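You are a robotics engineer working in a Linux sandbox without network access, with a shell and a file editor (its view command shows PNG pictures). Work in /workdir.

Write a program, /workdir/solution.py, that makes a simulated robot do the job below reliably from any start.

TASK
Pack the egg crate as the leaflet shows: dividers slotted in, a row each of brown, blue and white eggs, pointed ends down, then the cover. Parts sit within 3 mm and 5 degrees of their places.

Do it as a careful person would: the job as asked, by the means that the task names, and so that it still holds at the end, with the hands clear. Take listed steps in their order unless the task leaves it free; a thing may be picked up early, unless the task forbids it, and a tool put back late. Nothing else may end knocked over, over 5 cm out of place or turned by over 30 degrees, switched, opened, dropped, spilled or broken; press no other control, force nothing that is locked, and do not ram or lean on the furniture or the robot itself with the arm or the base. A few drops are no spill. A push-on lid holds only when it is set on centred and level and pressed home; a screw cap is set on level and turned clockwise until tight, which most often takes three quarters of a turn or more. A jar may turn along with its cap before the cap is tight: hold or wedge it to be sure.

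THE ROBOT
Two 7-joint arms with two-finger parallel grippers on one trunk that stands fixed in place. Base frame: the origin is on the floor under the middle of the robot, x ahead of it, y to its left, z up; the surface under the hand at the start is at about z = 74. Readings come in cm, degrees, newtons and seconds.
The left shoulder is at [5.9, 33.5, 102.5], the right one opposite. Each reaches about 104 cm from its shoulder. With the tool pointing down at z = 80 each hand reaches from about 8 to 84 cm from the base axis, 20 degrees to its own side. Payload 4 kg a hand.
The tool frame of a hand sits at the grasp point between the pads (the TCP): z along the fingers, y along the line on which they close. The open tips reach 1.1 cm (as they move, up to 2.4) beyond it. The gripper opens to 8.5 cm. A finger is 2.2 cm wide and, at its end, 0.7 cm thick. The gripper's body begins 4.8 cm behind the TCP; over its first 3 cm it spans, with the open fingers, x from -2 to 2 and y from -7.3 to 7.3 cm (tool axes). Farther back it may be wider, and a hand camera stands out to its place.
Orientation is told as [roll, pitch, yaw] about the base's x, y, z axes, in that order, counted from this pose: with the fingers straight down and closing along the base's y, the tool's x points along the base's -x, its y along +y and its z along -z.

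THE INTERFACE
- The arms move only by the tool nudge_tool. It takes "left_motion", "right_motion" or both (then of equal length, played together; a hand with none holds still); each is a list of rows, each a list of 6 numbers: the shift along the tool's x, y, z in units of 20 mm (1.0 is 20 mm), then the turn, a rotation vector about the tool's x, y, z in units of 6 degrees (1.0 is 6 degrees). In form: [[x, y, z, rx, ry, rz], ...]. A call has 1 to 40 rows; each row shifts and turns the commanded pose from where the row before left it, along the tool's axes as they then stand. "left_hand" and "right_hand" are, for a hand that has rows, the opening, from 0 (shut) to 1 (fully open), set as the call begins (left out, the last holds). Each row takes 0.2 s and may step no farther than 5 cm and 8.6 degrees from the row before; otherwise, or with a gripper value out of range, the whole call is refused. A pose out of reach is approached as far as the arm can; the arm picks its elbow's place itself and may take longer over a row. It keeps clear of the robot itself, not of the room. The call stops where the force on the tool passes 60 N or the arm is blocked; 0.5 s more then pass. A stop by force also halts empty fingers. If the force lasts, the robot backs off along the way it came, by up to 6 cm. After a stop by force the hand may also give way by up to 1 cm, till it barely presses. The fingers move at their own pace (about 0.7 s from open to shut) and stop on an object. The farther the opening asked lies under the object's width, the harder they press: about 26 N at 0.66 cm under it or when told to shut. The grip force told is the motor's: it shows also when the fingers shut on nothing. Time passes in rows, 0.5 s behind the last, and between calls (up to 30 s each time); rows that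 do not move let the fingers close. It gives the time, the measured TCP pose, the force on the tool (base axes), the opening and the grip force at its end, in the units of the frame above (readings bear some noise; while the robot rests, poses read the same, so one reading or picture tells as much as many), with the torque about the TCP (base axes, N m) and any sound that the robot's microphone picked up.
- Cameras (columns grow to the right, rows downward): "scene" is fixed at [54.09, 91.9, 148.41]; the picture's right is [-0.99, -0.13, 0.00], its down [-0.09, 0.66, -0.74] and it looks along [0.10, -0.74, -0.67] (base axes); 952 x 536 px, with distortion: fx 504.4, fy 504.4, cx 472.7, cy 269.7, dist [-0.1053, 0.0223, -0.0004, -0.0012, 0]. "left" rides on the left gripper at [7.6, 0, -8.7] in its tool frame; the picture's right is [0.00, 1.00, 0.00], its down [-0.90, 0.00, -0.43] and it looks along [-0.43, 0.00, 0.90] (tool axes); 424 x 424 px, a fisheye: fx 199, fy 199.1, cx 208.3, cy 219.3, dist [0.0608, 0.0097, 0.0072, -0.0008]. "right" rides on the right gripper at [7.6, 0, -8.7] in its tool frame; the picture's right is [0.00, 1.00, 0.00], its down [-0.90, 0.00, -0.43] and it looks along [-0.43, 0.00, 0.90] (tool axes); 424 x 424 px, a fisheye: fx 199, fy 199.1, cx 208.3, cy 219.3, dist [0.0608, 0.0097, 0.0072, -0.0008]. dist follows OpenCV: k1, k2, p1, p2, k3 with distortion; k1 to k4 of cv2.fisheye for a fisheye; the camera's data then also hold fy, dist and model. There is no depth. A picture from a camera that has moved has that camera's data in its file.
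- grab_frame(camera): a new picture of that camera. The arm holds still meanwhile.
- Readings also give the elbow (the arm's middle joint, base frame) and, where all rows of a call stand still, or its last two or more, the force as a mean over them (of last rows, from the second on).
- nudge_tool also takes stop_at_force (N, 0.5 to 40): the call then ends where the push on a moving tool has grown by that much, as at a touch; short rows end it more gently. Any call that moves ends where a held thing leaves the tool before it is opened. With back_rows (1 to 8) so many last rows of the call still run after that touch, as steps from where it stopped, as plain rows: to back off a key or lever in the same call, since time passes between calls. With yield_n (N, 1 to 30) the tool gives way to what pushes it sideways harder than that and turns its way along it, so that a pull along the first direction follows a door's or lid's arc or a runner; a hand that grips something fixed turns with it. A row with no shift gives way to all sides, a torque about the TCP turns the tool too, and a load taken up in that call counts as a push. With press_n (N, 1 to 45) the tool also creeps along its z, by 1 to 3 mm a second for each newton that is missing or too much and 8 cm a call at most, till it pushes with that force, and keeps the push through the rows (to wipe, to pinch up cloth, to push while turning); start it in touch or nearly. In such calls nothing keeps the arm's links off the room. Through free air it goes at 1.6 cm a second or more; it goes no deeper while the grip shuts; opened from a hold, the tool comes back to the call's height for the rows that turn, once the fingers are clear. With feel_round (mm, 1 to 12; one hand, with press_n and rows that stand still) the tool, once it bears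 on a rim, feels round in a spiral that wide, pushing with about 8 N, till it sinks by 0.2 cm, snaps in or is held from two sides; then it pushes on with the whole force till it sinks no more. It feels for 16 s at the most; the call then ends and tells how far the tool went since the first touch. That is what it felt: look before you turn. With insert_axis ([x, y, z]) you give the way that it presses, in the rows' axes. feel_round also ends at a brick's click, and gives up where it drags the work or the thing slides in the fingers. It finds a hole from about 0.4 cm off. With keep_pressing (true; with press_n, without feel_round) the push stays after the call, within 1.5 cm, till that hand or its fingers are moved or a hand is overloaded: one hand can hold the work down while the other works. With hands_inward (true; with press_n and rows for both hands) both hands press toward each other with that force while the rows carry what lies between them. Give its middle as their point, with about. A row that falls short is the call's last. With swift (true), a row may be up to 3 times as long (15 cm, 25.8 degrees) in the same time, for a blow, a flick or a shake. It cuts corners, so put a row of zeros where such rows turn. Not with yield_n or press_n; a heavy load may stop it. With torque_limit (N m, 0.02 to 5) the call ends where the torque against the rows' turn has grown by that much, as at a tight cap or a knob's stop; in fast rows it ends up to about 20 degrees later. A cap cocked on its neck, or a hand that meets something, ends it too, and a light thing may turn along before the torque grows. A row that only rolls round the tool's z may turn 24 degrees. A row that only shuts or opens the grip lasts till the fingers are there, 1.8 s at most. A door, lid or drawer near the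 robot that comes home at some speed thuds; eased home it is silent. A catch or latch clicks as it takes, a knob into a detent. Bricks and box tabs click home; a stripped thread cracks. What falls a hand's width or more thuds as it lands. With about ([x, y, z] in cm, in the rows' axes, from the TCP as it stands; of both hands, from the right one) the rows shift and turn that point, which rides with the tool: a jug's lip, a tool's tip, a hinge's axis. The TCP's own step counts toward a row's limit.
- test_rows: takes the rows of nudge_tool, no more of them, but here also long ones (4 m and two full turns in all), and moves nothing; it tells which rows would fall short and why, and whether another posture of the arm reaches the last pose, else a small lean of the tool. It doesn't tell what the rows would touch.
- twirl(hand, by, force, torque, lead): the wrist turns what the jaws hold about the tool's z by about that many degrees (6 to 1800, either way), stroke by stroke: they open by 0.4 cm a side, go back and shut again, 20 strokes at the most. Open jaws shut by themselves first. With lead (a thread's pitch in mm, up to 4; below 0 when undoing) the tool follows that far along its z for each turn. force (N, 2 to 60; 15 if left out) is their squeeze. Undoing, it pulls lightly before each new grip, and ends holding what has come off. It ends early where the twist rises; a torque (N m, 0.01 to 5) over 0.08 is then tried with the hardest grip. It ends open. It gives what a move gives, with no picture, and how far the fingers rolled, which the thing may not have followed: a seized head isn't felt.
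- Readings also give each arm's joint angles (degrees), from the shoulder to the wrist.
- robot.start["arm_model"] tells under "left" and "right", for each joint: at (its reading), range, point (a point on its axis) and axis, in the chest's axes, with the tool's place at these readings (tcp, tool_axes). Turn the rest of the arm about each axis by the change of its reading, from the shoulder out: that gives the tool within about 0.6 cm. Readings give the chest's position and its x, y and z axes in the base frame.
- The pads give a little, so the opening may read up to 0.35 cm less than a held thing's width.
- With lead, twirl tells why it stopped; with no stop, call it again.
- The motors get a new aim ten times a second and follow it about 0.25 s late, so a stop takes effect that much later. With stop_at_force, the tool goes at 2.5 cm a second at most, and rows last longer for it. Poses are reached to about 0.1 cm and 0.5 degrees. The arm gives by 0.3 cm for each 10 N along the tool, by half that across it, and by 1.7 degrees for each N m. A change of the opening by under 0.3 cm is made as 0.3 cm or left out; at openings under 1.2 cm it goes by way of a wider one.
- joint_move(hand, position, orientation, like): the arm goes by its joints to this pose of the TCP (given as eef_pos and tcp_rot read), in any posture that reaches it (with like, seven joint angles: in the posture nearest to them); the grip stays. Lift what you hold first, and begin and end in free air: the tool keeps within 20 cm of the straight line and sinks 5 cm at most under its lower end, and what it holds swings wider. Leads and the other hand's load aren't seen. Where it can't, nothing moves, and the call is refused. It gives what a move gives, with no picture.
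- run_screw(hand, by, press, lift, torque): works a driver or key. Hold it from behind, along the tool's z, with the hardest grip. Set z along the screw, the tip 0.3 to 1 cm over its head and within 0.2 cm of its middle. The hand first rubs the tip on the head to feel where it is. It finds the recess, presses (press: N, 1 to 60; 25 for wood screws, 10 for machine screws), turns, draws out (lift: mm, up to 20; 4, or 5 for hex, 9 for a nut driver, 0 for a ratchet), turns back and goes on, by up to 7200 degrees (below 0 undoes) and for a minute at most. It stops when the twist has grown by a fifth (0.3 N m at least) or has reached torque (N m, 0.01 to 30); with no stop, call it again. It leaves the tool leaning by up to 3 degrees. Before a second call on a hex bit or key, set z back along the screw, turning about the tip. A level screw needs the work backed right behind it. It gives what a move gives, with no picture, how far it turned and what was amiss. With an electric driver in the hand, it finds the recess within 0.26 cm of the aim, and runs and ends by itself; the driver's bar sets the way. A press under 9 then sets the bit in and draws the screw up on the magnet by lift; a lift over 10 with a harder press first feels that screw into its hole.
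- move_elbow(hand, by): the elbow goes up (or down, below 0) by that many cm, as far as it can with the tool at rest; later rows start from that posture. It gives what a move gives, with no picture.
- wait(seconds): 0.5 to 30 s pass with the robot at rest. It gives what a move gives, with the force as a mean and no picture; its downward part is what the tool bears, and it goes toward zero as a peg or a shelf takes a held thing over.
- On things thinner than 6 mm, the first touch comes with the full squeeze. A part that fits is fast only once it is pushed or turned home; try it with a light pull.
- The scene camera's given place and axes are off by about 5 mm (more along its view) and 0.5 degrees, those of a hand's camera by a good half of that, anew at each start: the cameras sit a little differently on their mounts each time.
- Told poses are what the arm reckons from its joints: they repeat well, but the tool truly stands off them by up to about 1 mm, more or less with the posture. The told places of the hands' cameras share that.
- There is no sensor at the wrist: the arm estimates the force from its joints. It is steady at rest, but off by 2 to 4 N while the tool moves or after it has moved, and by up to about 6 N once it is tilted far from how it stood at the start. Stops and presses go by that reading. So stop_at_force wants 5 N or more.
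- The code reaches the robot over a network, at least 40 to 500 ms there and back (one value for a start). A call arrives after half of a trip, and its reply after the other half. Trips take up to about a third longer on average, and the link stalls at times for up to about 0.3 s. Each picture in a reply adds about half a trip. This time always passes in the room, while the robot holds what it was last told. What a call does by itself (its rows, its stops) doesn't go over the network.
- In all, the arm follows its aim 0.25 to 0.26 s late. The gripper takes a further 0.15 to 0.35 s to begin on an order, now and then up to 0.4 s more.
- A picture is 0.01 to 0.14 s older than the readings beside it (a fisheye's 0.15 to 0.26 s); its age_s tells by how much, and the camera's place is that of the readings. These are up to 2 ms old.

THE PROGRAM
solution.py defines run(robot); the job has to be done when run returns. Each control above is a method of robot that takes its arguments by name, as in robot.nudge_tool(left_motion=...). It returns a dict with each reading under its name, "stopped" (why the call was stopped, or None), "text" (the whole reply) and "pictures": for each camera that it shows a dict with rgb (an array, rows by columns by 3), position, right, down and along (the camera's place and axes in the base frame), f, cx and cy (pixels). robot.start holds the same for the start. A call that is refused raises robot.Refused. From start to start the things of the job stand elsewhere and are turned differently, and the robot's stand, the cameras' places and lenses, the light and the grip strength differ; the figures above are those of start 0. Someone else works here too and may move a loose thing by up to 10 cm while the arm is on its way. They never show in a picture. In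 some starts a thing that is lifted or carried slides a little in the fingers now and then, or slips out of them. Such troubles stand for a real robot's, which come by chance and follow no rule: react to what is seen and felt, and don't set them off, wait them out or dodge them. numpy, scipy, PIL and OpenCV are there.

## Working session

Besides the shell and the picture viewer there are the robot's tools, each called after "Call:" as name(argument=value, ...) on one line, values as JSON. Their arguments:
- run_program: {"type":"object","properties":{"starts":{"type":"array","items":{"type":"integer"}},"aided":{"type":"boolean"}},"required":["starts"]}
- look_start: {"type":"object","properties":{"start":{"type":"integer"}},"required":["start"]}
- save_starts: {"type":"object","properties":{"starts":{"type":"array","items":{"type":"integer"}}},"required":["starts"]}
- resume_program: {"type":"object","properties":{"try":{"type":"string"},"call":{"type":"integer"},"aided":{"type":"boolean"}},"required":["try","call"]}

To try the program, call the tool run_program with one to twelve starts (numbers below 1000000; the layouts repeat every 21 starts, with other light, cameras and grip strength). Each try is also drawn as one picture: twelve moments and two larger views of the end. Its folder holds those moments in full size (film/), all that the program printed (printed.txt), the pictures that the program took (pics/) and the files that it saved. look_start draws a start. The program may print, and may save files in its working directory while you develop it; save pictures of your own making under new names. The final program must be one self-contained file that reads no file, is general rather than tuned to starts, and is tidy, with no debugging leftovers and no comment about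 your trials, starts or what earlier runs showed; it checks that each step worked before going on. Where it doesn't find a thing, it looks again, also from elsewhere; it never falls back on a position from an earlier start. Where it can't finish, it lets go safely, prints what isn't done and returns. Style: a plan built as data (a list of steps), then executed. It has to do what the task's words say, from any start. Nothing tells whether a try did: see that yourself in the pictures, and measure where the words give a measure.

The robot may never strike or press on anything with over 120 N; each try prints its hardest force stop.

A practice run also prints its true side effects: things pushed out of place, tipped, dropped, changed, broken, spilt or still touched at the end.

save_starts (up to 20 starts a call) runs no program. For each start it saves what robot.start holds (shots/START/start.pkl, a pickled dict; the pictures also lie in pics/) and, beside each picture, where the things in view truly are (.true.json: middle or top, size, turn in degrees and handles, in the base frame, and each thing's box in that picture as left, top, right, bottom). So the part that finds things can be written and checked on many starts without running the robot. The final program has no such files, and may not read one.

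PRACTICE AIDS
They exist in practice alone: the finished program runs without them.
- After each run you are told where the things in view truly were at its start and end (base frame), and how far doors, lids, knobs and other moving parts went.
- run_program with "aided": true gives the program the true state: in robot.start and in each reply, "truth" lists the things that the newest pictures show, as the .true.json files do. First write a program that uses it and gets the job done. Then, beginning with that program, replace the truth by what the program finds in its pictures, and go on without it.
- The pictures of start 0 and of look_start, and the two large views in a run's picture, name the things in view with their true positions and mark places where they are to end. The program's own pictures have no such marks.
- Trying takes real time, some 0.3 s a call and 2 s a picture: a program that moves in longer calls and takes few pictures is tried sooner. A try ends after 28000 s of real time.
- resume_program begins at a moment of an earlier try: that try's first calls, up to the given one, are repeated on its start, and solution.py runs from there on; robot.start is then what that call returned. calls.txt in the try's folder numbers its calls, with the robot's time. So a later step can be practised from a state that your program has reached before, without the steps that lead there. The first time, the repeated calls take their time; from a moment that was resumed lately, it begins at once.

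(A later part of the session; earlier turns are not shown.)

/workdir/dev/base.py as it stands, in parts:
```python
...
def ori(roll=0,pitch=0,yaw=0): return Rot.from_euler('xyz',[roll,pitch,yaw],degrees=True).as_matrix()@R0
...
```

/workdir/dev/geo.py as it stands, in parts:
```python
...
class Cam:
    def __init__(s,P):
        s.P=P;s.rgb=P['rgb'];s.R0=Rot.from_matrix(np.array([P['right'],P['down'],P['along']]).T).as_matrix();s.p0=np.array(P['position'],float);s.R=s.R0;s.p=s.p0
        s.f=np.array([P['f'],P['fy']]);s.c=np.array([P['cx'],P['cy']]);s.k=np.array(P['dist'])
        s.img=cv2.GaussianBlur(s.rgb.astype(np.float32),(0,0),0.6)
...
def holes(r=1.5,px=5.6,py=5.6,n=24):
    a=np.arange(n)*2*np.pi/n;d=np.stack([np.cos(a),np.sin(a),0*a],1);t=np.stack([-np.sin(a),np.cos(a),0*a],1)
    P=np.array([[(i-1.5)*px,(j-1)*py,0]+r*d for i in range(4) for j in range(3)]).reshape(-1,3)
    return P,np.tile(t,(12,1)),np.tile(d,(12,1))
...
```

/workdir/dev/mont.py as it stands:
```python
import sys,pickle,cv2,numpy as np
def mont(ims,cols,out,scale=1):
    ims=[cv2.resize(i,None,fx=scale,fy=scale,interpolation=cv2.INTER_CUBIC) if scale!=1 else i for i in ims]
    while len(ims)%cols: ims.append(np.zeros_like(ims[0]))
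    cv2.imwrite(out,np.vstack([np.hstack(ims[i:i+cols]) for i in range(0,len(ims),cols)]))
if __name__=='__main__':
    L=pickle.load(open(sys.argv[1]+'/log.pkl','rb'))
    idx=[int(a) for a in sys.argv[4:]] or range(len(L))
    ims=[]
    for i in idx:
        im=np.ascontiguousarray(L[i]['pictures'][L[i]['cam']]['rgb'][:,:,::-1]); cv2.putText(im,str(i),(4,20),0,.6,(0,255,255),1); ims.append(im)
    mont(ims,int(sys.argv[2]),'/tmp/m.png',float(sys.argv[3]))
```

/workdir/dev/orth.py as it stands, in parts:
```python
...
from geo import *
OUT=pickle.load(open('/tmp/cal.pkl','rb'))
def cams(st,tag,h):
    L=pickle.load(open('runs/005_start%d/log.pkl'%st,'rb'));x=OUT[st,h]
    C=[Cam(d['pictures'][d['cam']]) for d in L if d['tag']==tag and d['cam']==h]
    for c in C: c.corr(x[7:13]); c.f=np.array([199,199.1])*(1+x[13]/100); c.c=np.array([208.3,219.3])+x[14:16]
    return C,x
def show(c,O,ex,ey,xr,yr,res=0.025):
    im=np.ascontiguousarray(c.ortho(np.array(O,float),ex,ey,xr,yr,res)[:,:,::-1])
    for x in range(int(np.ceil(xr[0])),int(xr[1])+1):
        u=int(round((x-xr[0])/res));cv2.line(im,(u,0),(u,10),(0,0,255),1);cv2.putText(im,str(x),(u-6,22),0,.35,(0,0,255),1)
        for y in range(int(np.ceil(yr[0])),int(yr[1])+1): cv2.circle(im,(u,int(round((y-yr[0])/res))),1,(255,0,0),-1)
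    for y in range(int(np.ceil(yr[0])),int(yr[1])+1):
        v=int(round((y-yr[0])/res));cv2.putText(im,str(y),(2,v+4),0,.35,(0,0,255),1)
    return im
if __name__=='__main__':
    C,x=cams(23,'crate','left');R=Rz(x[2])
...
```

View /tmp/a.png

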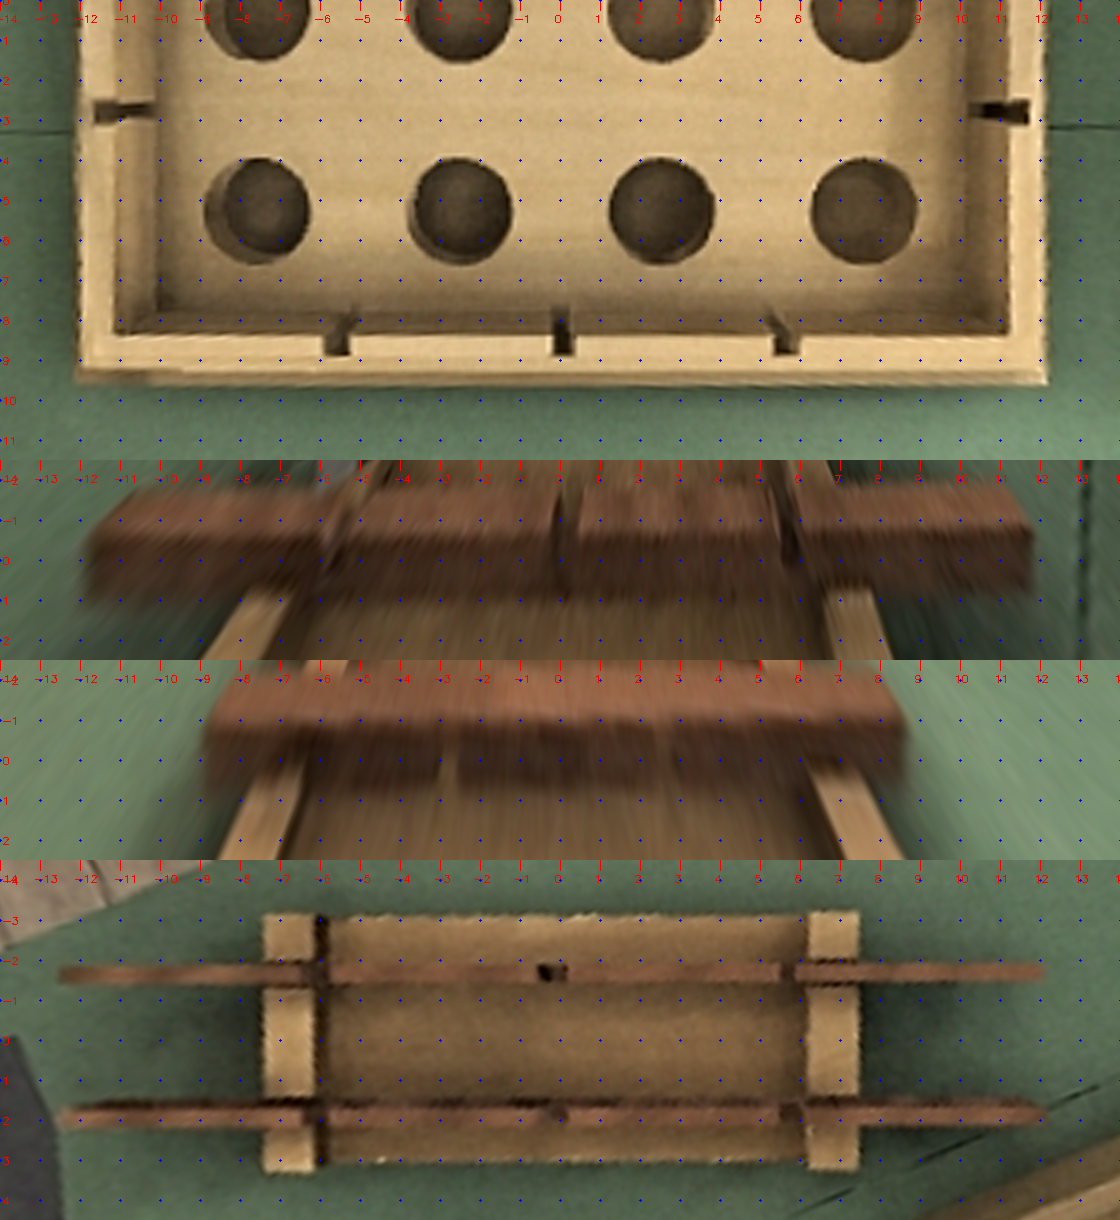

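View /tmp/b.png

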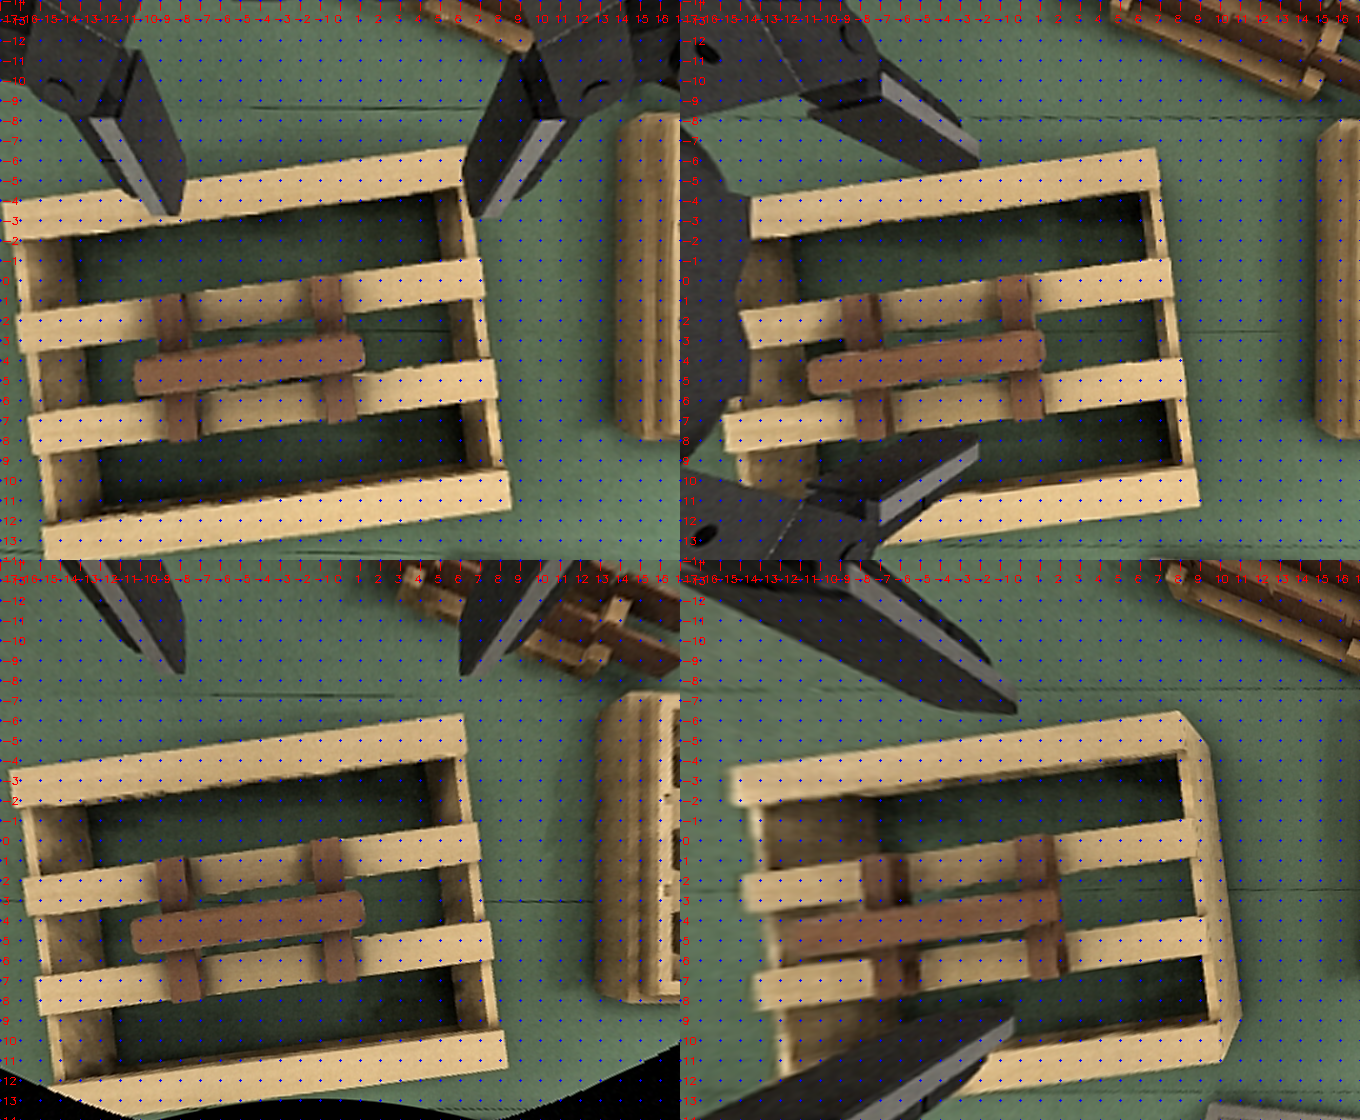

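```bash
cd /workdir; cat > dev/g1.py <<'EOF'
import sys;sys.path.insert(0,'dev')
from orth import *
from base import ori
ims=[]
for st in (0,23):
  for h in ('left','right'):
    L=pickle.load(open('runs/005_start%d/log.pkl'%st,'rb'))
    D=[d for d in L if d['tag']=='grip' and d['cam']==h];C,x=cams(st,'grip',h)
    row=[]
    for d,c in zip(D,C):
        p=np.array(d['prev'][h+'_eef_pos']);R=ori(*d['prev'][h+'_tcp_rot']);w=d['prev'][h+'_opening']
        row.append(show(c,p+R[:,0]*1.1,R[:,1],-R[:,2],(-w/2-1.6,w/2+1.6),(-3,3),0.02))
    im=np.hstack(row);ims.append(cv2.resize(im,None,fx=1,fy=1)[:,:800])
cv2.imwrite('/tmp/a.png',(255*(np.vstack([np.hstack(ims[:2]),np.hstack(ims[2:])])/255.)**.6).astype(np.uint8))
L=pickle.load(open('runs/005_start0/log.pkl','rb'))
D=[d for d in L if d['tag']=='grip' and d['cam']=='left']
ims=[L[2]['pictures']['left']['rgb']]+[d['pictures']['left']['rgb'] for d in D]
ims=[cv2.resize(np.ascontiguousarray(i[224:,:,::-1]),None,fx=2,fy=2) for i in ims]
for im in ims:
    for u in range(0,424,20):
        for v in range(240,424,20): cv2.circle(im,(2*u,2*(v-224)),2 if u%100==0 or v%100==0 else 1,(0,0,255),-1)
cv2.imwrite('/tmp/b.png',np.vstack([np.hstack(ims[:2]),np.hstack(ims[2:])]))
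EOF
python3 dev/g1.py
```

```text
(no output)
```

View /tmp/a.png

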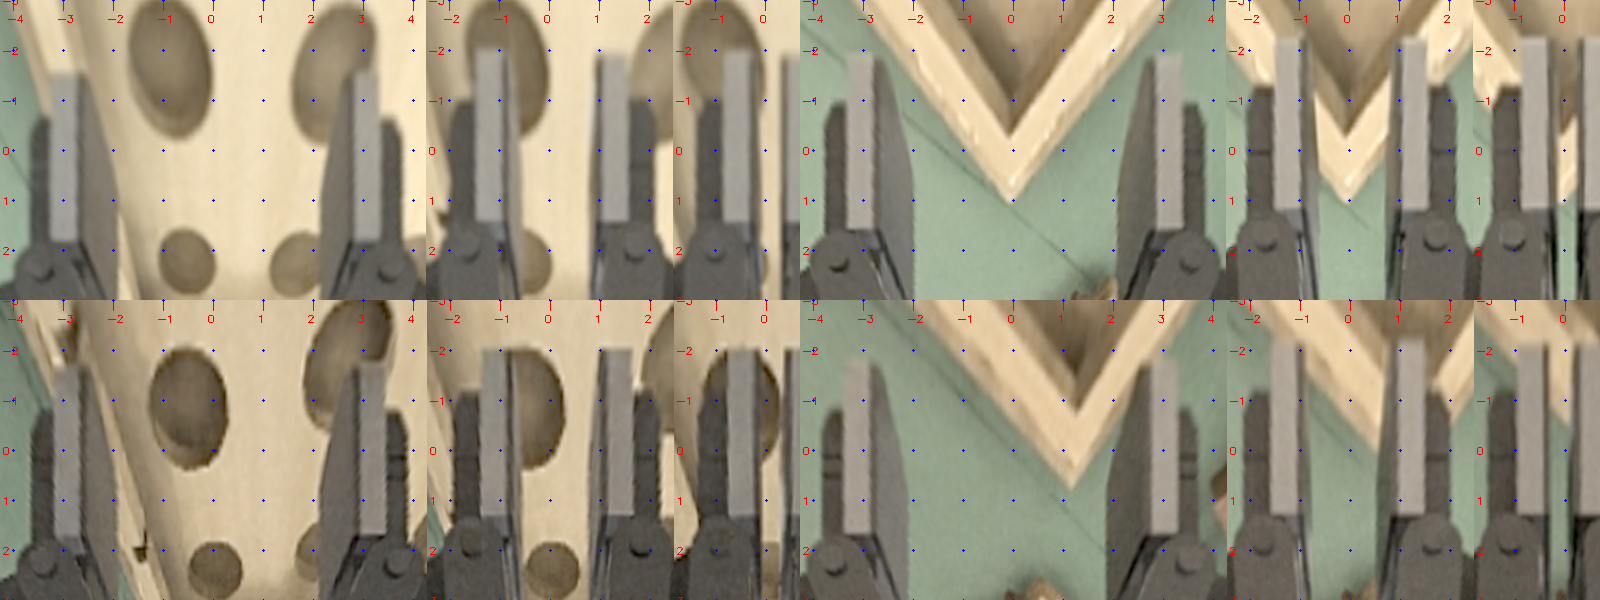

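View /tmp/b.png

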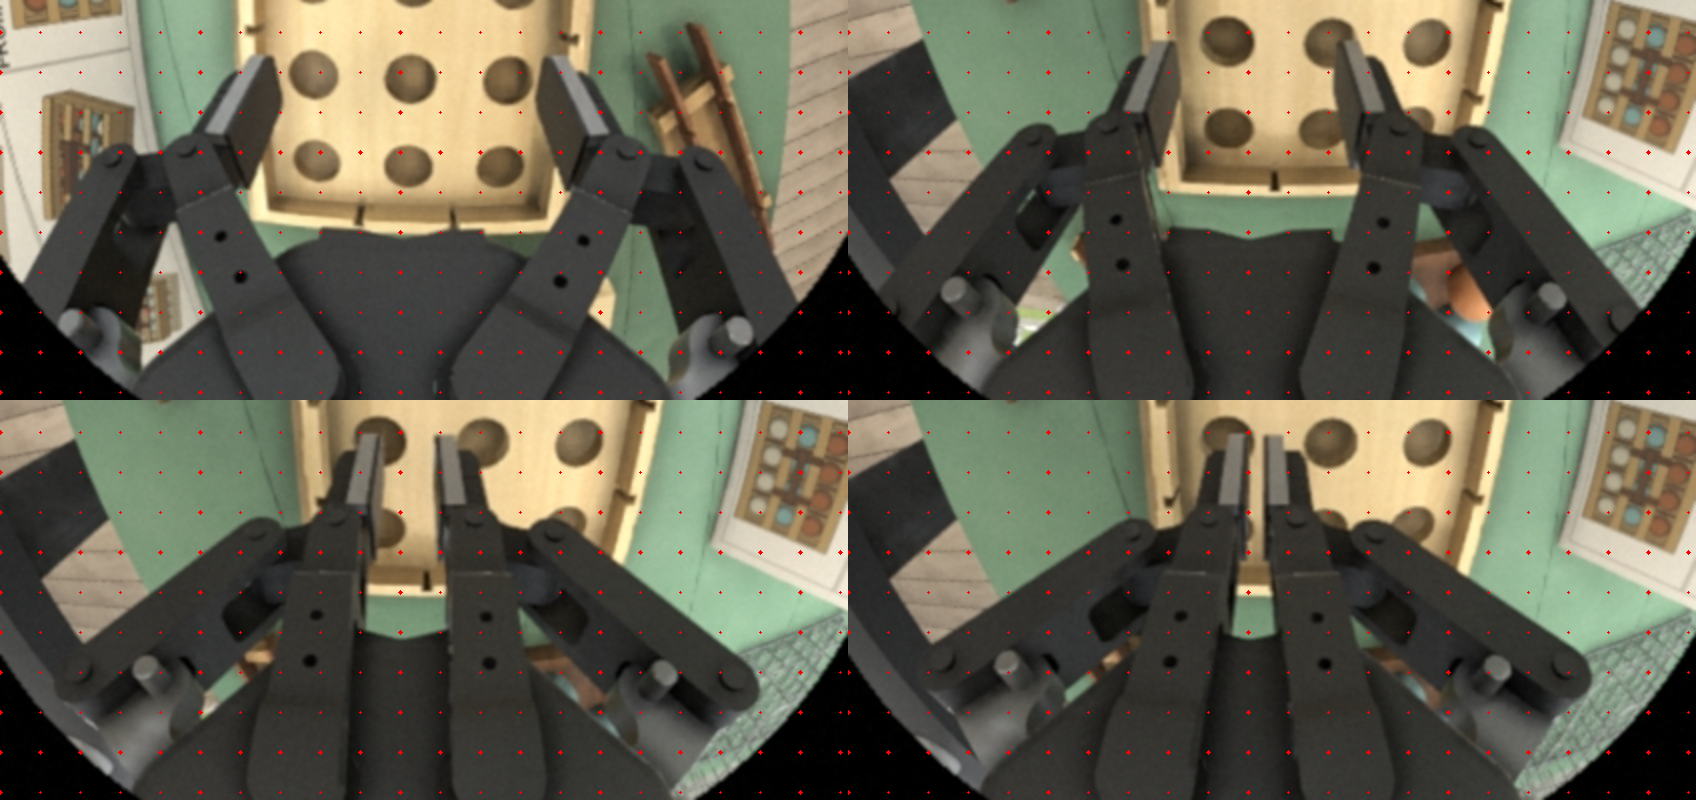

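```bash
cd /workdir; cat > dev/p1_vision.py <<'EOF'
"""Pack the egg crate: long dividers, short dividers, three rows of eggs, cover.

Lengths are in cm and angles in degrees. Every part is described by a small
solid model, which is fitted to the pictures of the hand cameras.
"""
import itertools

import cv2
import numpy as np
from scipy.spatial.transform import Rotation

UP = np.array([0.0, 0.0, 1.0])
TABLE_Z = 74.0


# ----------------------------------------------------------------- geometry

def turn(vector):
    """Rotation matrix of a rotation vector given in degrees."""
    return Rotation.from_rotvec(np.radians(vector)).as_matrix()


def turn_of(matrix):
    return np.degrees(Rotation.from_matrix(matrix).as_rotvec())


def unit(v):
    return v / (np.linalg.norm(v, axis=-1, keepdims=True) + 1e-12)


def wrap(angle, period=360.0):
    return (angle + period / 2) % period - period / 2


def heading(v):
    return np.degrees(np.arctan2(v[1], v[0]))


def angle_between(a, b):
    return np.degrees(np.arccos(np.clip(unit(a) @ unit(b), -1, 1)))


class Pose:
    """A place and an orientation; called with points, it carries them into its parent frame."""

    def __init__(self, p=(0, 0, 0), R=None):
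        self.p = np.array(p, float)
        self.R = np.eye(3) if R is None else R

    def __call__(self, points):
        return np.asarray(points, float) @ self.R.T + self.p

    def __matmul__(self, other):
        return Pose(self(other.p), self.R @ other.R)

    def inverse(self):
        return Pose(-self.R.T @ self.p, self.R.T)

    def shifted(self, by):
        return Pose(self.p + by, self.R)

    def stepped(self, step):
        """Shifted and turned along and about its own axes."""
        return self @ Pose(step[:3], turn(step[3:6]))

    @property
    def yaw(self):
        return heading(self.R[:, 0])

    @property
    def tilt(self):
        return angle_between(self.R[:, 2], UP)


def flat_pose(p, yaw):
    return Pose(p, turn([0, 0, yaw]))


# ------------------------------------------------------------------- models

TABLE, PALE, PALE_SIDE, DARK, DARK_SIDE, RACK, RACK_SIDE, TRAY, TRAY_SIDE, \
    HAND, HAND_SIDE, HOLE, BROWN, BLUE, WHITE = range(15)
EGG_COLOURS = {"brown": BROWN, "blue": BLUE, "white": WHITE}

# Usual colour of each surface once the table has been balanced to PALETTE[TABLE].
PALETTE = np.array([
    (100, 140, 108), (215, 188, 138), (135, 112, 72), (135, 88, 62), (70, 46, 32),
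    (170, 135, 88), (95, 72, 45), (105, 68, 46), (70, 45, 30), (50, 50, 52),
    (40, 40, 42), (110, 88, 58), (175, 112, 68), (130, 168, 178), (200, 192, 182)], np.float32)

PITCH = 5.6
FLOOR_Z = 1.6
RIM_Z = 3.4
HOLE_RADIUS = 1.48
DIVIDER_HEIGHT = 1.8
EGG_RADIUS, EGG_BLUNT, EGG_POINTED = 2.15, 2.5, 3.2
EGG_SEAT_Z = 3.8
TRAY_PITCH = 6.4
RACK_PITCH = 3.4
RACK_SEAT_Z = 1.7
LEDGE_Z = 2.4


def grid(pitch):
    return [((i - 1.5) * pitch, (j - 1) * pitch) for j in range(3) for i in range(4)]


def mirrored(boxes, axes):
    """Boxes (surface, x range, y range, z range) together with their mirror images."""
    for axis in axes:
        boxes = boxes + [b[:axis + 1] + ((-b[axis + 1][1], -b[axis + 1][0]),) + b[axis + 2:]
                         for b in boxes if b[axis + 1][0] != -b[axis + 1][1]]
    return boxes


def between_gaps(half_length, gaps, width):
    ends = [-half_length] + [g + s * width / 2 for g in gaps for s in (-1, 1)] + [half_length]
    return list(zip(ends[::2], ends[1::2]))


class Boxes:
    """A solid made of boxes, possibly with round holes in an upper face."""

    def __init__(self, boxes, holes=(), spacing=0.45):
        self.surface = np.array([b[0] for b in boxes])
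        self.low, self.high = np.array([b[1:] for b in boxes], float).transpose(2, 0, 1)
        self.holes = np.array(holes, float).reshape(-1, 3)
        points, tangents = [], []
        for low, high in zip(self.low, self.high):
            for axis, sides in itertools.product(range(3), itertools.product((0, 1), repeat=2)):
                count = max(1, int(round((high[axis] - low[axis]) / spacing)))
                share = np.insert(np.tile(sides, (count, 1)).astype(float), axis,
                                  (np.arange(count) + 0.5) / count, axis=1)
                points.append(low + share * (high - low))
                tangents.append(np.tile(np.eye(3)[axis], (count, 1)))
        points, tangents = np.vstack(points), np.vstack(tangents)
        around = np.array(list(itertools.product((-0.004, 0.004), repeat=3)))
        probes = (points[:, None] + around)[:, :, None]
        filled = ((probes > self.low) & (probes < self.high)).all(3).any(2).sum(1)
        self.points, self.tangents = points[filled == 2], tangents[filled == 2]

    def cast(self, origin, rays):
        """Distance and surface of the first hit of each ray."""
        inverse = 1 / np.where(abs(rays) < 1e-9, 1e-9, rays)[:, None]
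        origin = np.reshape(origin, (-1, 1, 3))
        a, b = (self.low - origin) * inverse, (self.high - origin) * inverse
        enter = np.minimum(a, b)
        near = enter.max(2)
        near[(near > np.maximum(a, b).min(2)) | (near < 0)] = np.inf
        index, box = np.arange(len(rays)), near.argmin(1)
        return near[index, box], self.surface[box] + (enter[index, box].argmax(1) != 2)

    def outline(self, eye):
        """Edge points, their tangents and the surface inside each (-1: to be found by casting)."""
        a = np.linspace(0, 2 * np.pi, 20, endpoint=False)
        spokes = np.stack([np.cos(a), np.sin(a), 0 * a], 1)
        rims = (self.holes[:, None] + HOLE_RADIUS * spokes).reshape(-1, 3)
        along = np.tile(np.cross(UP, spokes), (len(self.holes), 1))
        return (np.vstack([self.points, rims]), np.vstack([self.tangents, along]),
                np.r_[np.full(len(self.points), -1), np.full(len(rims), HOLE)])


class Ovoid:
    """An egg with its widest ring at the origin and its blunt end up."""

    def __init__(self, surface):
        self.surface = surface
        latitude, longitude = np.meshgrid(np.radians(np.arange(-87.5, 90, 5)),
                                          np.radians(np.arange(0, 360, 6)))
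        ball = np.stack([np.cos(latitude) * np.cos(longitude), np.cos(latitude) * np.sin(longitude),
                         np.sin(latitude)], -1).reshape(-1, 3)
        radii = np.where(ball[:, 2:] > 0, self.radii(1), self.radii(-1))
        self.points, self.normals = ball * radii, unit(ball / radii)

    @staticmethod
    def radii(side):
        return np.array([EGG_RADIUS, EGG_RADIUS, EGG_BLUNT if side > 0 else EGG_POINTED])

    def cast(self, origin, rays):
        best = np.full(len(rays), np.inf)
        for side in (1, -1):
            o, d = origin / self.radii(side), rays / self.radii(side)
            a, b, c = (d * d).sum(-1), (o * d).sum(-1), (o * o).sum(-1) - 1
            near = (-b - np.sqrt(np.maximum(b * b - a * c, 0))) / a
            hit = (b * b > a * c) & (near > 0) & (side * (o[..., 2] + near * d[:, 2]) >= 0)
            best = np.where(hit, np.minimum(best, near), best)
        return best, np.full(len(rays), self.surface)

    def outline(self, eye):
        sight = unit(-eye)
        u = unit(np.cross(sight, [0.8, 0.6, 0.1]))
        a = np.linspace(0, 2 * np.pi, 64, endpoint=False)[:, None]
        spokes = np.cos(a) * u + np.sin(a) * np.cross(sight, u)
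        rays = self.points - eye
        index = ((rays / (rays @ sight)[:, None]) @ spokes.T).argmax(0)
        tangents = unit(np.cross(self.normals[index], rays[index]))
        return self.points[index], tangents, np.full(len(index), self.surface)


def crate_shape(inner=(11.2, 8.4), slot=0.6, deep=0.55, wall=0.9, outer=(12.85, 10.05),
                ledge=LEDGE_Z, rim=RIM_Z):
    x, y = inner
    height = (FLOOR_Z, rim)
    boxes = [(PALE, (-outer[0], outer[0]), (-outer[1], outer[1]), (0, FLOOR_Z)),
             (PALE, (x + deep, x + wall), (-y - wall, y + wall), height),
             (PALE, (-x - deep, x + deep), (y + deep, y + wall), height),
             (PALE, (x + wall, outer[0]), (-outer[1], outer[1]), (FLOOR_Z, ledge)),
             (PALE, (-x - wall, x + wall), (y + wall, outer[1]), (FLOOR_Z, ledge))]
    boxes += [(PALE, (x, x + deep), span, height)
              for span in between_gaps(y + deep, (-PITCH / 2, PITCH / 2), slot)[1:]]
    boxes += [(PALE, span, (y, y + deep), height)
              for span in between_gaps(x, (-PITCH, 0, PITCH), slot)[2:]]
    return Boxes(mirrored(boxes, (0, 1)), [xy + (FLOOR_Z,) for xy in grid(PITCH)])


def divider_shape(half_length, notches, side, notch=0.6, half=0.2):
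    """A divider about its middle; side is +1 with the notches above and -1 with them below."""
    edge = side * DIVIDER_HEIGHT / 2
    boxes = [(DARK, (-half_length, half_length), (-half, half), tuple(sorted((0, -edge))))]
    boxes += [(DARK, span, (-half, half), tuple(sorted((0, edge))))
              for span in between_gaps(half_length, notches, notch)]
    return Boxes(boxes, spacing=0.3)


def rack_seats(count):
    return [(i - (count - 1) / 2) * RACK_PITCH for i in range(count)]


def rack_shape(count, post=(6.0, 7.2), margin=1.4, base=0.8, top=1.7, slot=0.6):
    half = rack_seats(count)[-1] + margin
    boxes = [(RACK, (-post[1], post[1]), (-half, half), (0, base))]
    boxes += [(RACK, post, span, (base, top)) for span in between_gaps(half, rack_seats(count), slot)]
    return Boxes(mirrored(boxes, (0,)))


def tray_shape(half=(12.8, 9.6), top=1.6):
    return Boxes([(TRAY, (-half[0], half[0]), (-half[1], half[1]), (0, top))], spacing=0.8)


def cover_shape(outer=(12.85, 10.05), wall=0.6, skirt=4.6, top=5.1, slat=(1.8, 3.8), edge=7.9,
                batten=(3.6, 5.0), batten_y=3.8, batten_z=5.7, bar=(5.6, 0.8), bar_z=(6.8, 8.0)):
    x, y = outer
    boxes = [(PALE, (x - wall, x), (-y, y), (0, skirt)),
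             (PALE, (wall - x, x - wall), (y - wall, y), (0, skirt)),
             (PALE, (-x, x), slat, (skirt, top)),
             (PALE, (-x, x), (edge, y), (skirt, top)),
             (DARK, batten, (-batten_y, batten_y), (top, batten_z)),
             (DARK, batten, (-0.6, 0.6), (batten_z, bar_z[0])),
             (DARK, (-bar[0], bar[0]), (-bar[1], bar[1]), bar_z)]
    return Boxes(mirrored(boxes, (0, 1)))


def tip_reach(opening):
    """How far the fingertips reach beyond the TCP."""
    return 1.05 + np.sqrt(5.715 ** 2 - (opening / 2 - 0.5) ** 2) - 4.31


def pad_shape(opening, half=1.1, inner=0.0, thick=0.68, short=0.3):
    tip, y = tip_reach(opening) - short, opening / 2
    return Boxes(mirrored([(HAND, (-half, half), (y + inner, y + thick), (tip - 3.4, tip))], (1,)),
                 spacing=0.15)


def hand_shape(opening):
    """What hides the view behind the pads, generously sized."""
    tip, y = tip_reach(opening), opening / 2
    return Boxes(mirrored([(HAND, (-1.0, 1.0), (y + 0.3, y + 1.3), (tip - 4, tip - 0.9)),
                           (HAND, (-1.5, 1.6), (y - 0.1, y + 6.5), (-8, tip - 3.1)),
                           (HAND, (-2.0, 2.1), (max(0.1, y - 1.4), y + 6.5), (-8, tip - 5.0)),
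                           (HAND, (-2.0, 2.3), (-9, 9), (-12, -4.6))], (1,)), spacing=50)


SHAPES = {
    "crate": crate_shape(),
    "long": divider_shape(11.65, (-PITCH, 0, PITCH), 1),
    "short": divider_shape(8.85, (-PITCH / 2, PITCH / 2), -1),
    "long rack": rack_shape(2),
    "short rack": rack_shape(3),
    "tray": tray_shape(),
    "cover": cover_shape(),
    **{colour: Ovoid(surface) for colour, surface in EGG_COLOURS.items()},
}


class Thing:
    def __init__(self, kind, pose, shape=None):
        self.kind, self.pose, self.shape = kind, pose, shape or SHAPES[kind]


def cast(things, origin, rays):
    """Distance and surface of the first hit of each ray; a miss counts as the table."""
    depth, surface = np.full(len(rays), np.inf), np.full(len(rays), TABLE)
    for thing in things:
        local = rays @ thing.pose.R
        start = np.broadcast_to(thing.pose.inverse()(origin), local.shape)
        near = np.flatnonzero((np.cross(start, local) ** 2).sum(1) < thing.shape.bound ** 2)
        if len(near):
            d, s = thing.shape.cast(start[near], local[near])
            closer = d < depth[near]
            depth[near[closer]], surface[near[closer]] = d[closer], s[closer]
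    return depth, surface


# ----------------------------------------------------------------- pictures

class Camera:
    """What has been learnt about a hand camera: errors of its mount and lens, and the pads' place."""

    MOUNT = Pose([7.65, 0, -8.65], np.array([[0, 1, 0], [-0.9028, 0, -0.43], [-0.43, 0, 0.9028]]).T)

    def __init__(self):
        self.error = np.zeros(9)
        self.pads = Pose()
        self.table_z = TABLE_Z
        self.gain = None


class View:
    """One picture of a hand camera, balanced on the colour of the table."""

    def __init__(self, picture, camera, opening):
        self.camera, self.opening, self.picture = camera, opening, picture
        axes = np.array([picture["right"], picture["down"], picture["along"]]).T
        self.told = Pose(picture["position"], Rotation.from_matrix(axes).as_matrix())
        self.tool = self.told @ camera.MOUNT.inverse()
        self.set_error(camera.error)
        raw = cv2.GaussianBlur(picture["rgb"].astype(np.float32), (0, 0), 0.6)
        r, g, b = cv2.blur(raw, (5, 5))[::3, ::3].reshape(-1, 3).T
        table = (g > 1.13 * r) & (g > 1.05 * b) & (b > 0.85 * r) & (g > 12) & (g < 235)
        if table.sum() > 300 or camera.gain is None:
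            chosen = table if table.sum() > 300 else g > 12
            camera.gain = PALETTE[TABLE] / np.median(np.c_[r, g, b][chosen], axis=0)
        self.image = raw * camera.gain.astype(np.float32)

    def set_error(self, error):
        picture = self.picture
        self.eye = self.told.stepped(error)
        self.focal = np.array([picture["f"], picture["fy"]]) * (1 + error[6] / 100)
        self.centre = np.array([picture["cx"], picture["cy"]]) + error[7:9]

    def stretch(self, angle):
        k, a = self.picture["dist"], angle * angle
        return 1 + a * (k[0] + a * (k[1] + a * (k[2] + a * k[3])))

    def project(self, points):
        q = (points - self.eye.p) @ self.eye.R
        radius = np.hypot(q[..., 0], q[..., 1]) + 1e-12
        angle = np.minimum(np.arctan2(radius, q[..., 2]), 1.6)
        return q[..., :2] * (angle * self.stretch(angle) / radius)[..., None] * self.focal + self.centre

    def rays(self, pixels):
        q = (pixels - self.centre) / self.focal
        angle = radius = np.linalg.norm(q, axis=-1, keepdims=True)
        for _ in range(8):
            angle = radius / self.stretch(angle)
        return np.concatenate([unit(q) * np.sin(angle), np.cos(angle)], -1) @ self.eye.R.T

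    def inside(self, pixels):
        size = np.array(self.image.shape[1::-1])
        return ((pixels > 4) & (pixels < size - 5)).all(-1) & (
            np.linalg.norm((pixels - self.centre) / self.focal, axis=-1) < 1.17)

    def colours(self, pixels):
        pixels = pixels.astype(np.float32)
        return cv2.remap(self.image, pixels[..., 0], pixels[..., 1], cv2.INTER_LINEAR,
                         borderMode=cv2.BORDER_REPLICATE)

    def hand(self):
        pose = self.tool @ self.camera.pads
        return [Thing("pads", pose, pad_shape(self.opening)), Thing("hand", pose, hand_shape(self.opening))]

    def edges(self, thing, scene, margin=1.8):
        """The clear edges of a thing: own points, directions across them and colour steps."""
        points, tangents, within = thing.shape.outline(thing.pose.inverse()(self.eye.p))
        world = thing.pose(points)
        pixels = self.project(world)
        keep = self.inside(pixels)
        points, tangents, within, world, pixels = (
            a[keep] for a in (points, tangents, within, world, pixels))
        along = unit(self.project(world + 0.01 * tangents @ thing.pose.R.T) - pixels)
        across = along[:, ::-1] * (1, -1)
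        offsets = np.array([-margin, -0.25, 0.25, margin])[:, None, None]
        rays = self.rays(pixels + offsets * across).reshape(-1, 3)
        solids = [t for t in scene if t is not thing] + [thing] * isinstance(thing.shape, Boxes)
        depth, surface = (a.reshape(4, -1) for a in cast(solids, self.eye.p, rays))
        distance = np.linalg.norm(world - self.eye.p, axis=1)
        seen = depth[1:3].min(0) > distance - 0.25
        seen &= (within >= 0) | (depth[1:3].min(0) < distance + 0.25)
        seen &= (surface[0] == surface[1]) & (surface[2] == surface[3])
        if thing.kind != "pads":
            seen &= ~np.isin(surface, (HAND, HAND_SIDE)).any(0)
        seen &= (within != HOLE) | ((surface == PALE).all(0) & (depth.min(0) > distance - 0.8))
        before, after = np.where(within >= 0, within, surface[1]), surface[2]
        seen &= (before != after) & (np.minimum(before, after) != HAND)
        return points[seen], across[seen], unit(PALETTE[after] - PALETTE[before])[seen]

    def find_edges(self, world, across, steps, reach):
        """Where each edge lies in the picture, looking reach pixels to either side."""
        pixels = self.project(world)
        if not len(pixels):
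            return pixels, np.zeros(0, bool)
        offsets = np.arange(-reach - 1.5, reach + 1.6, 0.5)
        line = pixels[:, None] + offsets[:, None] * across[:, None]
        aside = 0.8 * (across[:, ::-1] * (1, -1))[:, None]
        colours = (self.colours(line - aside) + self.colours(line) + self.colours(line + aside)) / 3
        level = (colours * steps[:, None]).sum(2)
        slope = (level[:, 4:] - level[:, :-4]) / 2
        offsets = offsets[2:-2]
        peak = (slope[:, 1:-1] >= slope[:, :-2]) & (slope[:, 1:-1] >= slope[:, 2:])
        merit = peak * slope[:, 1:-1] / (1 + (offsets[1:-1] / reach) ** 2)
        index, k = np.arange(len(pixels)), merit.argmax(1) + 1
        a, b, c = (slope[index, k + d] for d in (-1, 0, 1))
        found = offsets[k] + 0.25 * np.clip((a - c) / np.minimum(a - 2 * b + c, -1e-6), -2, 2)
        return pixels + found[:, None] * across, merit.max(1) > 2.5
EOF
python3 - <<'EOF'
import re
s=open('/workdir/dev/p1_vision.py').read()
s=s.replace("""        self.holes = np.array(holes, float).reshape(-1, 3)
""","""        self.holes = np.array(holes, float).reshape(-1, 3)
        self.bound = np.linalg.norm(np.maximum(-self.low, self.high), axis=1).max()
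""").replace("""        self.surface = surface
        latitude""","""        self.surface, self.bound = surface, EGG_POINTED
        latitude""")
open('/workdir/dev/p1_vision.py','w').write(s)
EOF
cat > dev/util.py <<'EOF'
import sys,pickle;sys.path.insert(0,'/workdir/dev')
from p1_vision import *
from scipy.optimize import least_squares
from mont import mont
np.set_printoptions(suppress=True,linewidth=200,precision=3)
CAL=pickle.load(open('/tmp/cal.pkl','rb'))
def views(st,tag,h):
    L=pickle.load(open('/workdir/runs/005_start%d/log.pkl'%st,'rb'));cam=Camera();x=CAL[st,h];cam.error=x[7:16].copy();cam.table_z=x[3]-1.6
    return [View(d['pictures'][h],cam,d['prev'][h+'_opening']) for d in L if d['tag']==tag and d['cam']==h],L[0]['truth0'],x
def draw(v,things,scene,s=2,reach=2,crop=None):
    im=cv2.resize(np.ascontiguousarray(np.clip(v.image*.95,0,255).astype(np.uint8)[:,:,::-1]),None,fx=s,fy=s,interpolation=cv2.INTER_CUBIC)
    for t in things:
        P,n,w=v.edges(t,scene);X=t.pose(P);q,ok=v.find_edges(X,n,w,reach);u=v.project(X);r=abs(((u-q)*n).sum(1))
        for a,o,e in zip(u,ok,r): cv2.circle(im,tuple(np.round(((a+.5)*s-.5)*16).astype(int)),12,(0,0,255) if not o else (255,0,0) if e<.8 else (0,255,255),-1,cv2.LINE_AA,4)
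    if crop: im=im[crop[1]*s:crop[3]*s,crop[0]*s:crop[2]*s]
    return im
EOF
cat > dev/t1.py <<'EOF'
from util import *
ims=[]
V,tr,x=views(23,'crate','left');cr=Thing('crate',flat_pose([x[0],x[1],x[3]-1.6],x[2]))
for v in (V[1],V[5]): ims.append(draw(v,[cr]+v.hand()[:1],[cr]+v.hand()))
V,tr,x=views(23,'cover','left');c=Thing('cover',flat_pose([73.0,49.6,74],-96.8))
for v in (V[2],V[3]): ims.append(draw(v,[c],[c]+v.hand()))
mont(ims,2,'/tmp/a.png')
EOF
python3 dev/t1.py
```

```text
(no output)
```

View /tmp/a.png

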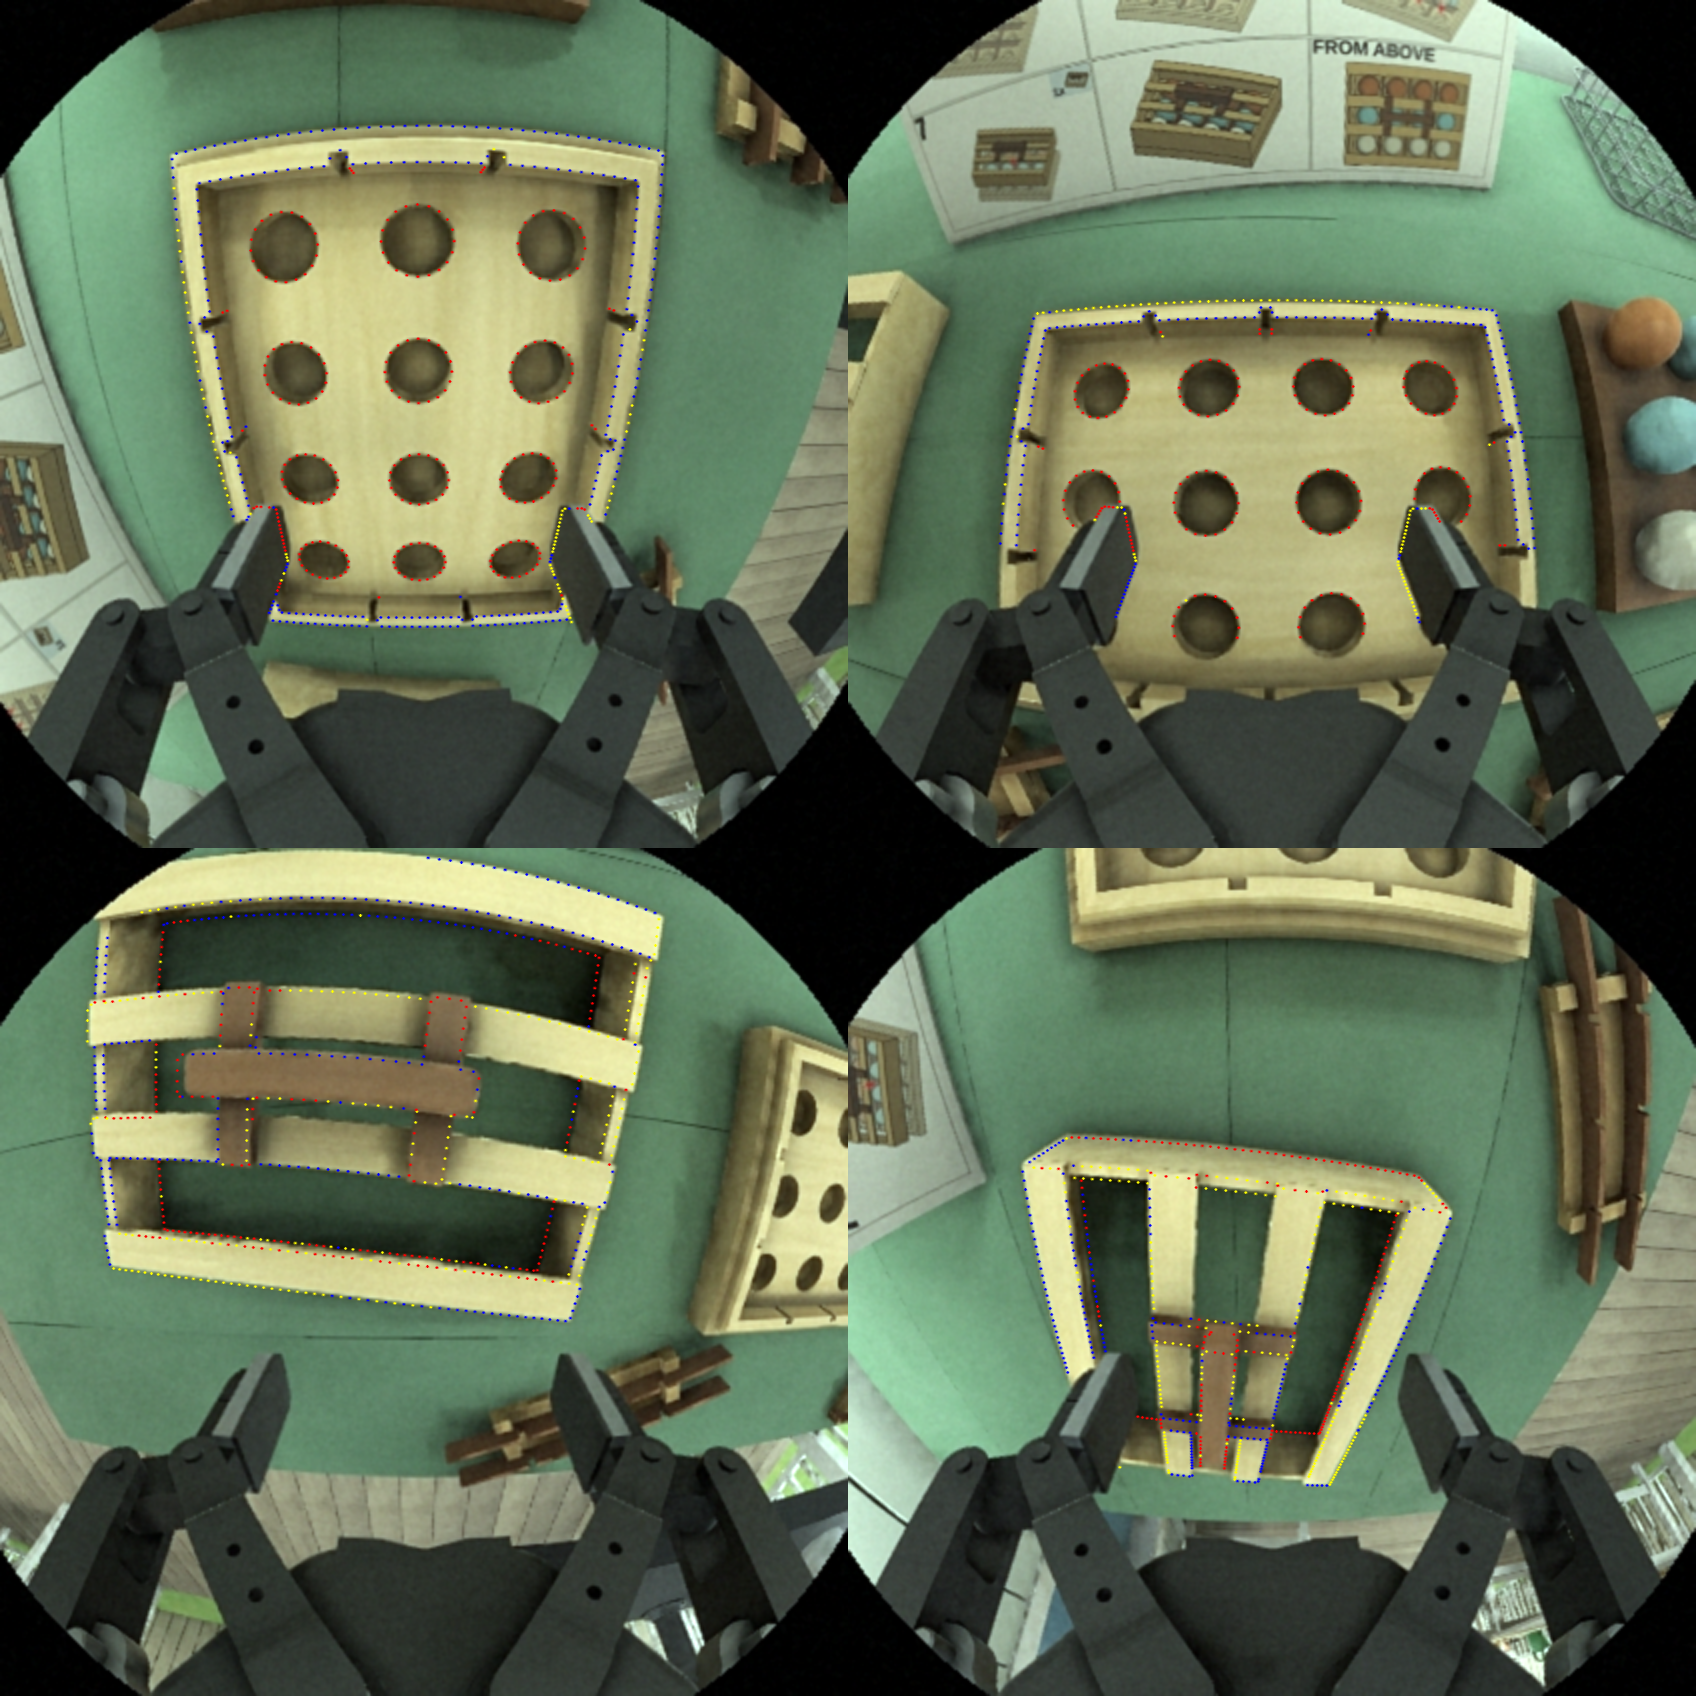

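```bash
cd /workdir; sed -i 's/across = along\[:, ::-1\] \* (1, -1)/across = along[:, ::-1] * (-1, 1)/' dev/p1_vision.py
cat > dev/dims.py <<'EOF'
from util import *
import p1_vision as pv
def fitdims(build,par0,sets,reaches=(6,4,3,2,2,1.5),dof=(0,1,5),prior=3.0):
    # sets: list of (views, pose, other things); build(par)->shape
    par=np.array(par0,float);poses=[s[1] for s in sets]
    for reach in reaches:
        sh=build(par);M=[]
        for k,(V,_,oth) in enumerate(sets):
            t=Thing('pads' if build.__name__=='pads' else 'x',poses[k],sh)
            for v in V:
                P,n,w=v.edges(t,[t]+oth+v.hand());q,ok=v.find_edges(t.pose(P),n,w,reach);P,n,q=P[ok],n[ok],q[ok]
                ins=((P[:,None]>=sh.low-1e-6)&(P[:,None]<=sh.high+1e-6)).all(2);b=ins.argmax(1)
                fr=(P-sh.low[b])/(sh.high[b]-sh.low[b]);edge=((fr<1e-6)|(fr>1-1e-6)).sum(1)>=2
                M.append((k,v,P,b,fr,edge,n,q))
        def pts(par):
            s=build(par);return [np.where(e[:,None],s.low[b]+fr*(s.high[b]-s.low[b]),P) for k,v,P,b,fr,e,n,q in M]
        P0=pts(par);dP=[[(a-b)/.01 for a,b in zip(pts(par+.01*np.eye(len(par))[i]),P0)] for i in range(len(par))]
        dP=[np.stack([d[m] for d in dP],-1) for m in range(len(M))]
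        def res(x):
            ps=[]
            for k in range(len(sets)):
                st=np.zeros(6);st[list(dof)]=x[len(par)+k*len(dof):][:len(dof)];ps.append(poses[k].stepped(st))
            res.ps=ps
            return np.concatenate([((v.project(ps[k](P0[m]+dP[m]@x[:len(par)]))-q)*n).sum(1) for m,(k,v,P,b,fr,e,n,q) in enumerate(M)]+[(par+x[:len(par)]-par0)*prior])
        s=least_squares(res,np.zeros(len(par)+len(sets)*len(dof)),loss='cauchy',f_scale=reach/4,max_nfev=15);res(s.x);poses=res.ps;par=par+s.x[:len(par)]
    print(build.__name__,par,'med',np.median(abs(s.fun)).round(3),len(s.fun))
    return par,poses
S=(0,3,14,23)
if __name__=='__main__':
    def crate(p): return crate_shape(p[0:2],p[2],p[3],p[4],p[5:7],p[7],p[8])
    sets=[]
    for st in S:
        for h in ('left','right'):
            V,tr,x=views(st,'crate',h);sets.append((V+(views(st,'cover',h)[0][3:] if h=='left' else []),flat_pose([x[0],x[1],x[3]-1.6],x[2]),[]))
    par,poses=fitdims(crate,[11.2,8.4,.6,.55,.9,12.85,10.05,2.4,3.4],sets,(3,2,2,1.5))
    def cover(p): return cover_shape(p[0:2],p[2],p[3],p[4],p[5:7],p[7],p[8:10],p[10],p[11],p[12:14],p[14:16])
    V,tr,x=views(23,'cover','left')
    par,poses=fitdims(cover,[12.85,10.05,.6,4.6,5.1,1.8,3.8,7.9,3.6,5,3.8,5.7,5.6,.8,6.8,8],[(V,flat_pose([73.0,49.6,x[3]-1.6],-96.8),[])])
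    print(poses[0].p,poses[0].yaw)
    c=Thing('cover',poses[0],cover(par));ims=[draw(v,[c],[c]+v.hand(),crop=(0,0,424,330)) for v in V[2:]]
    L=pickle.load(open('runs/003_start0/log.pkl','rb'))
    L2=pickle.load(open('runs/004_start0/log.pkl','rb'))
    ims+=[cv2.resize(np.ascontiguousarray(a[:,:,::-1]),(848,660),interpolation=cv2.INTER_CUBIC) for a in (L2[22]['pictures']['left']['rgb'][0:165,212:424],L2[22]['pictures']['left']['rgb'][0:165,0:212])]
    mont(ims,2,'/tmp/a.png')
EOF
time python3 dev/dims.py
```

```text
crate [11.171  8.374  0.6    0.493  0.874 12.915 10.123  2.246  3.431] med 0.152 26995
cover [12.884 10.024  0.638  4.625  5.089  1.702  3.894  7.842  3.428  5.013  3.637  5.859  5.619  1.157  7.438  7.859] med 0.195 1878
[73.062 49.478 74.016] -97.11586560209209
real	0m14.341s
user	0m18.636s
sys	0m0.421s
```

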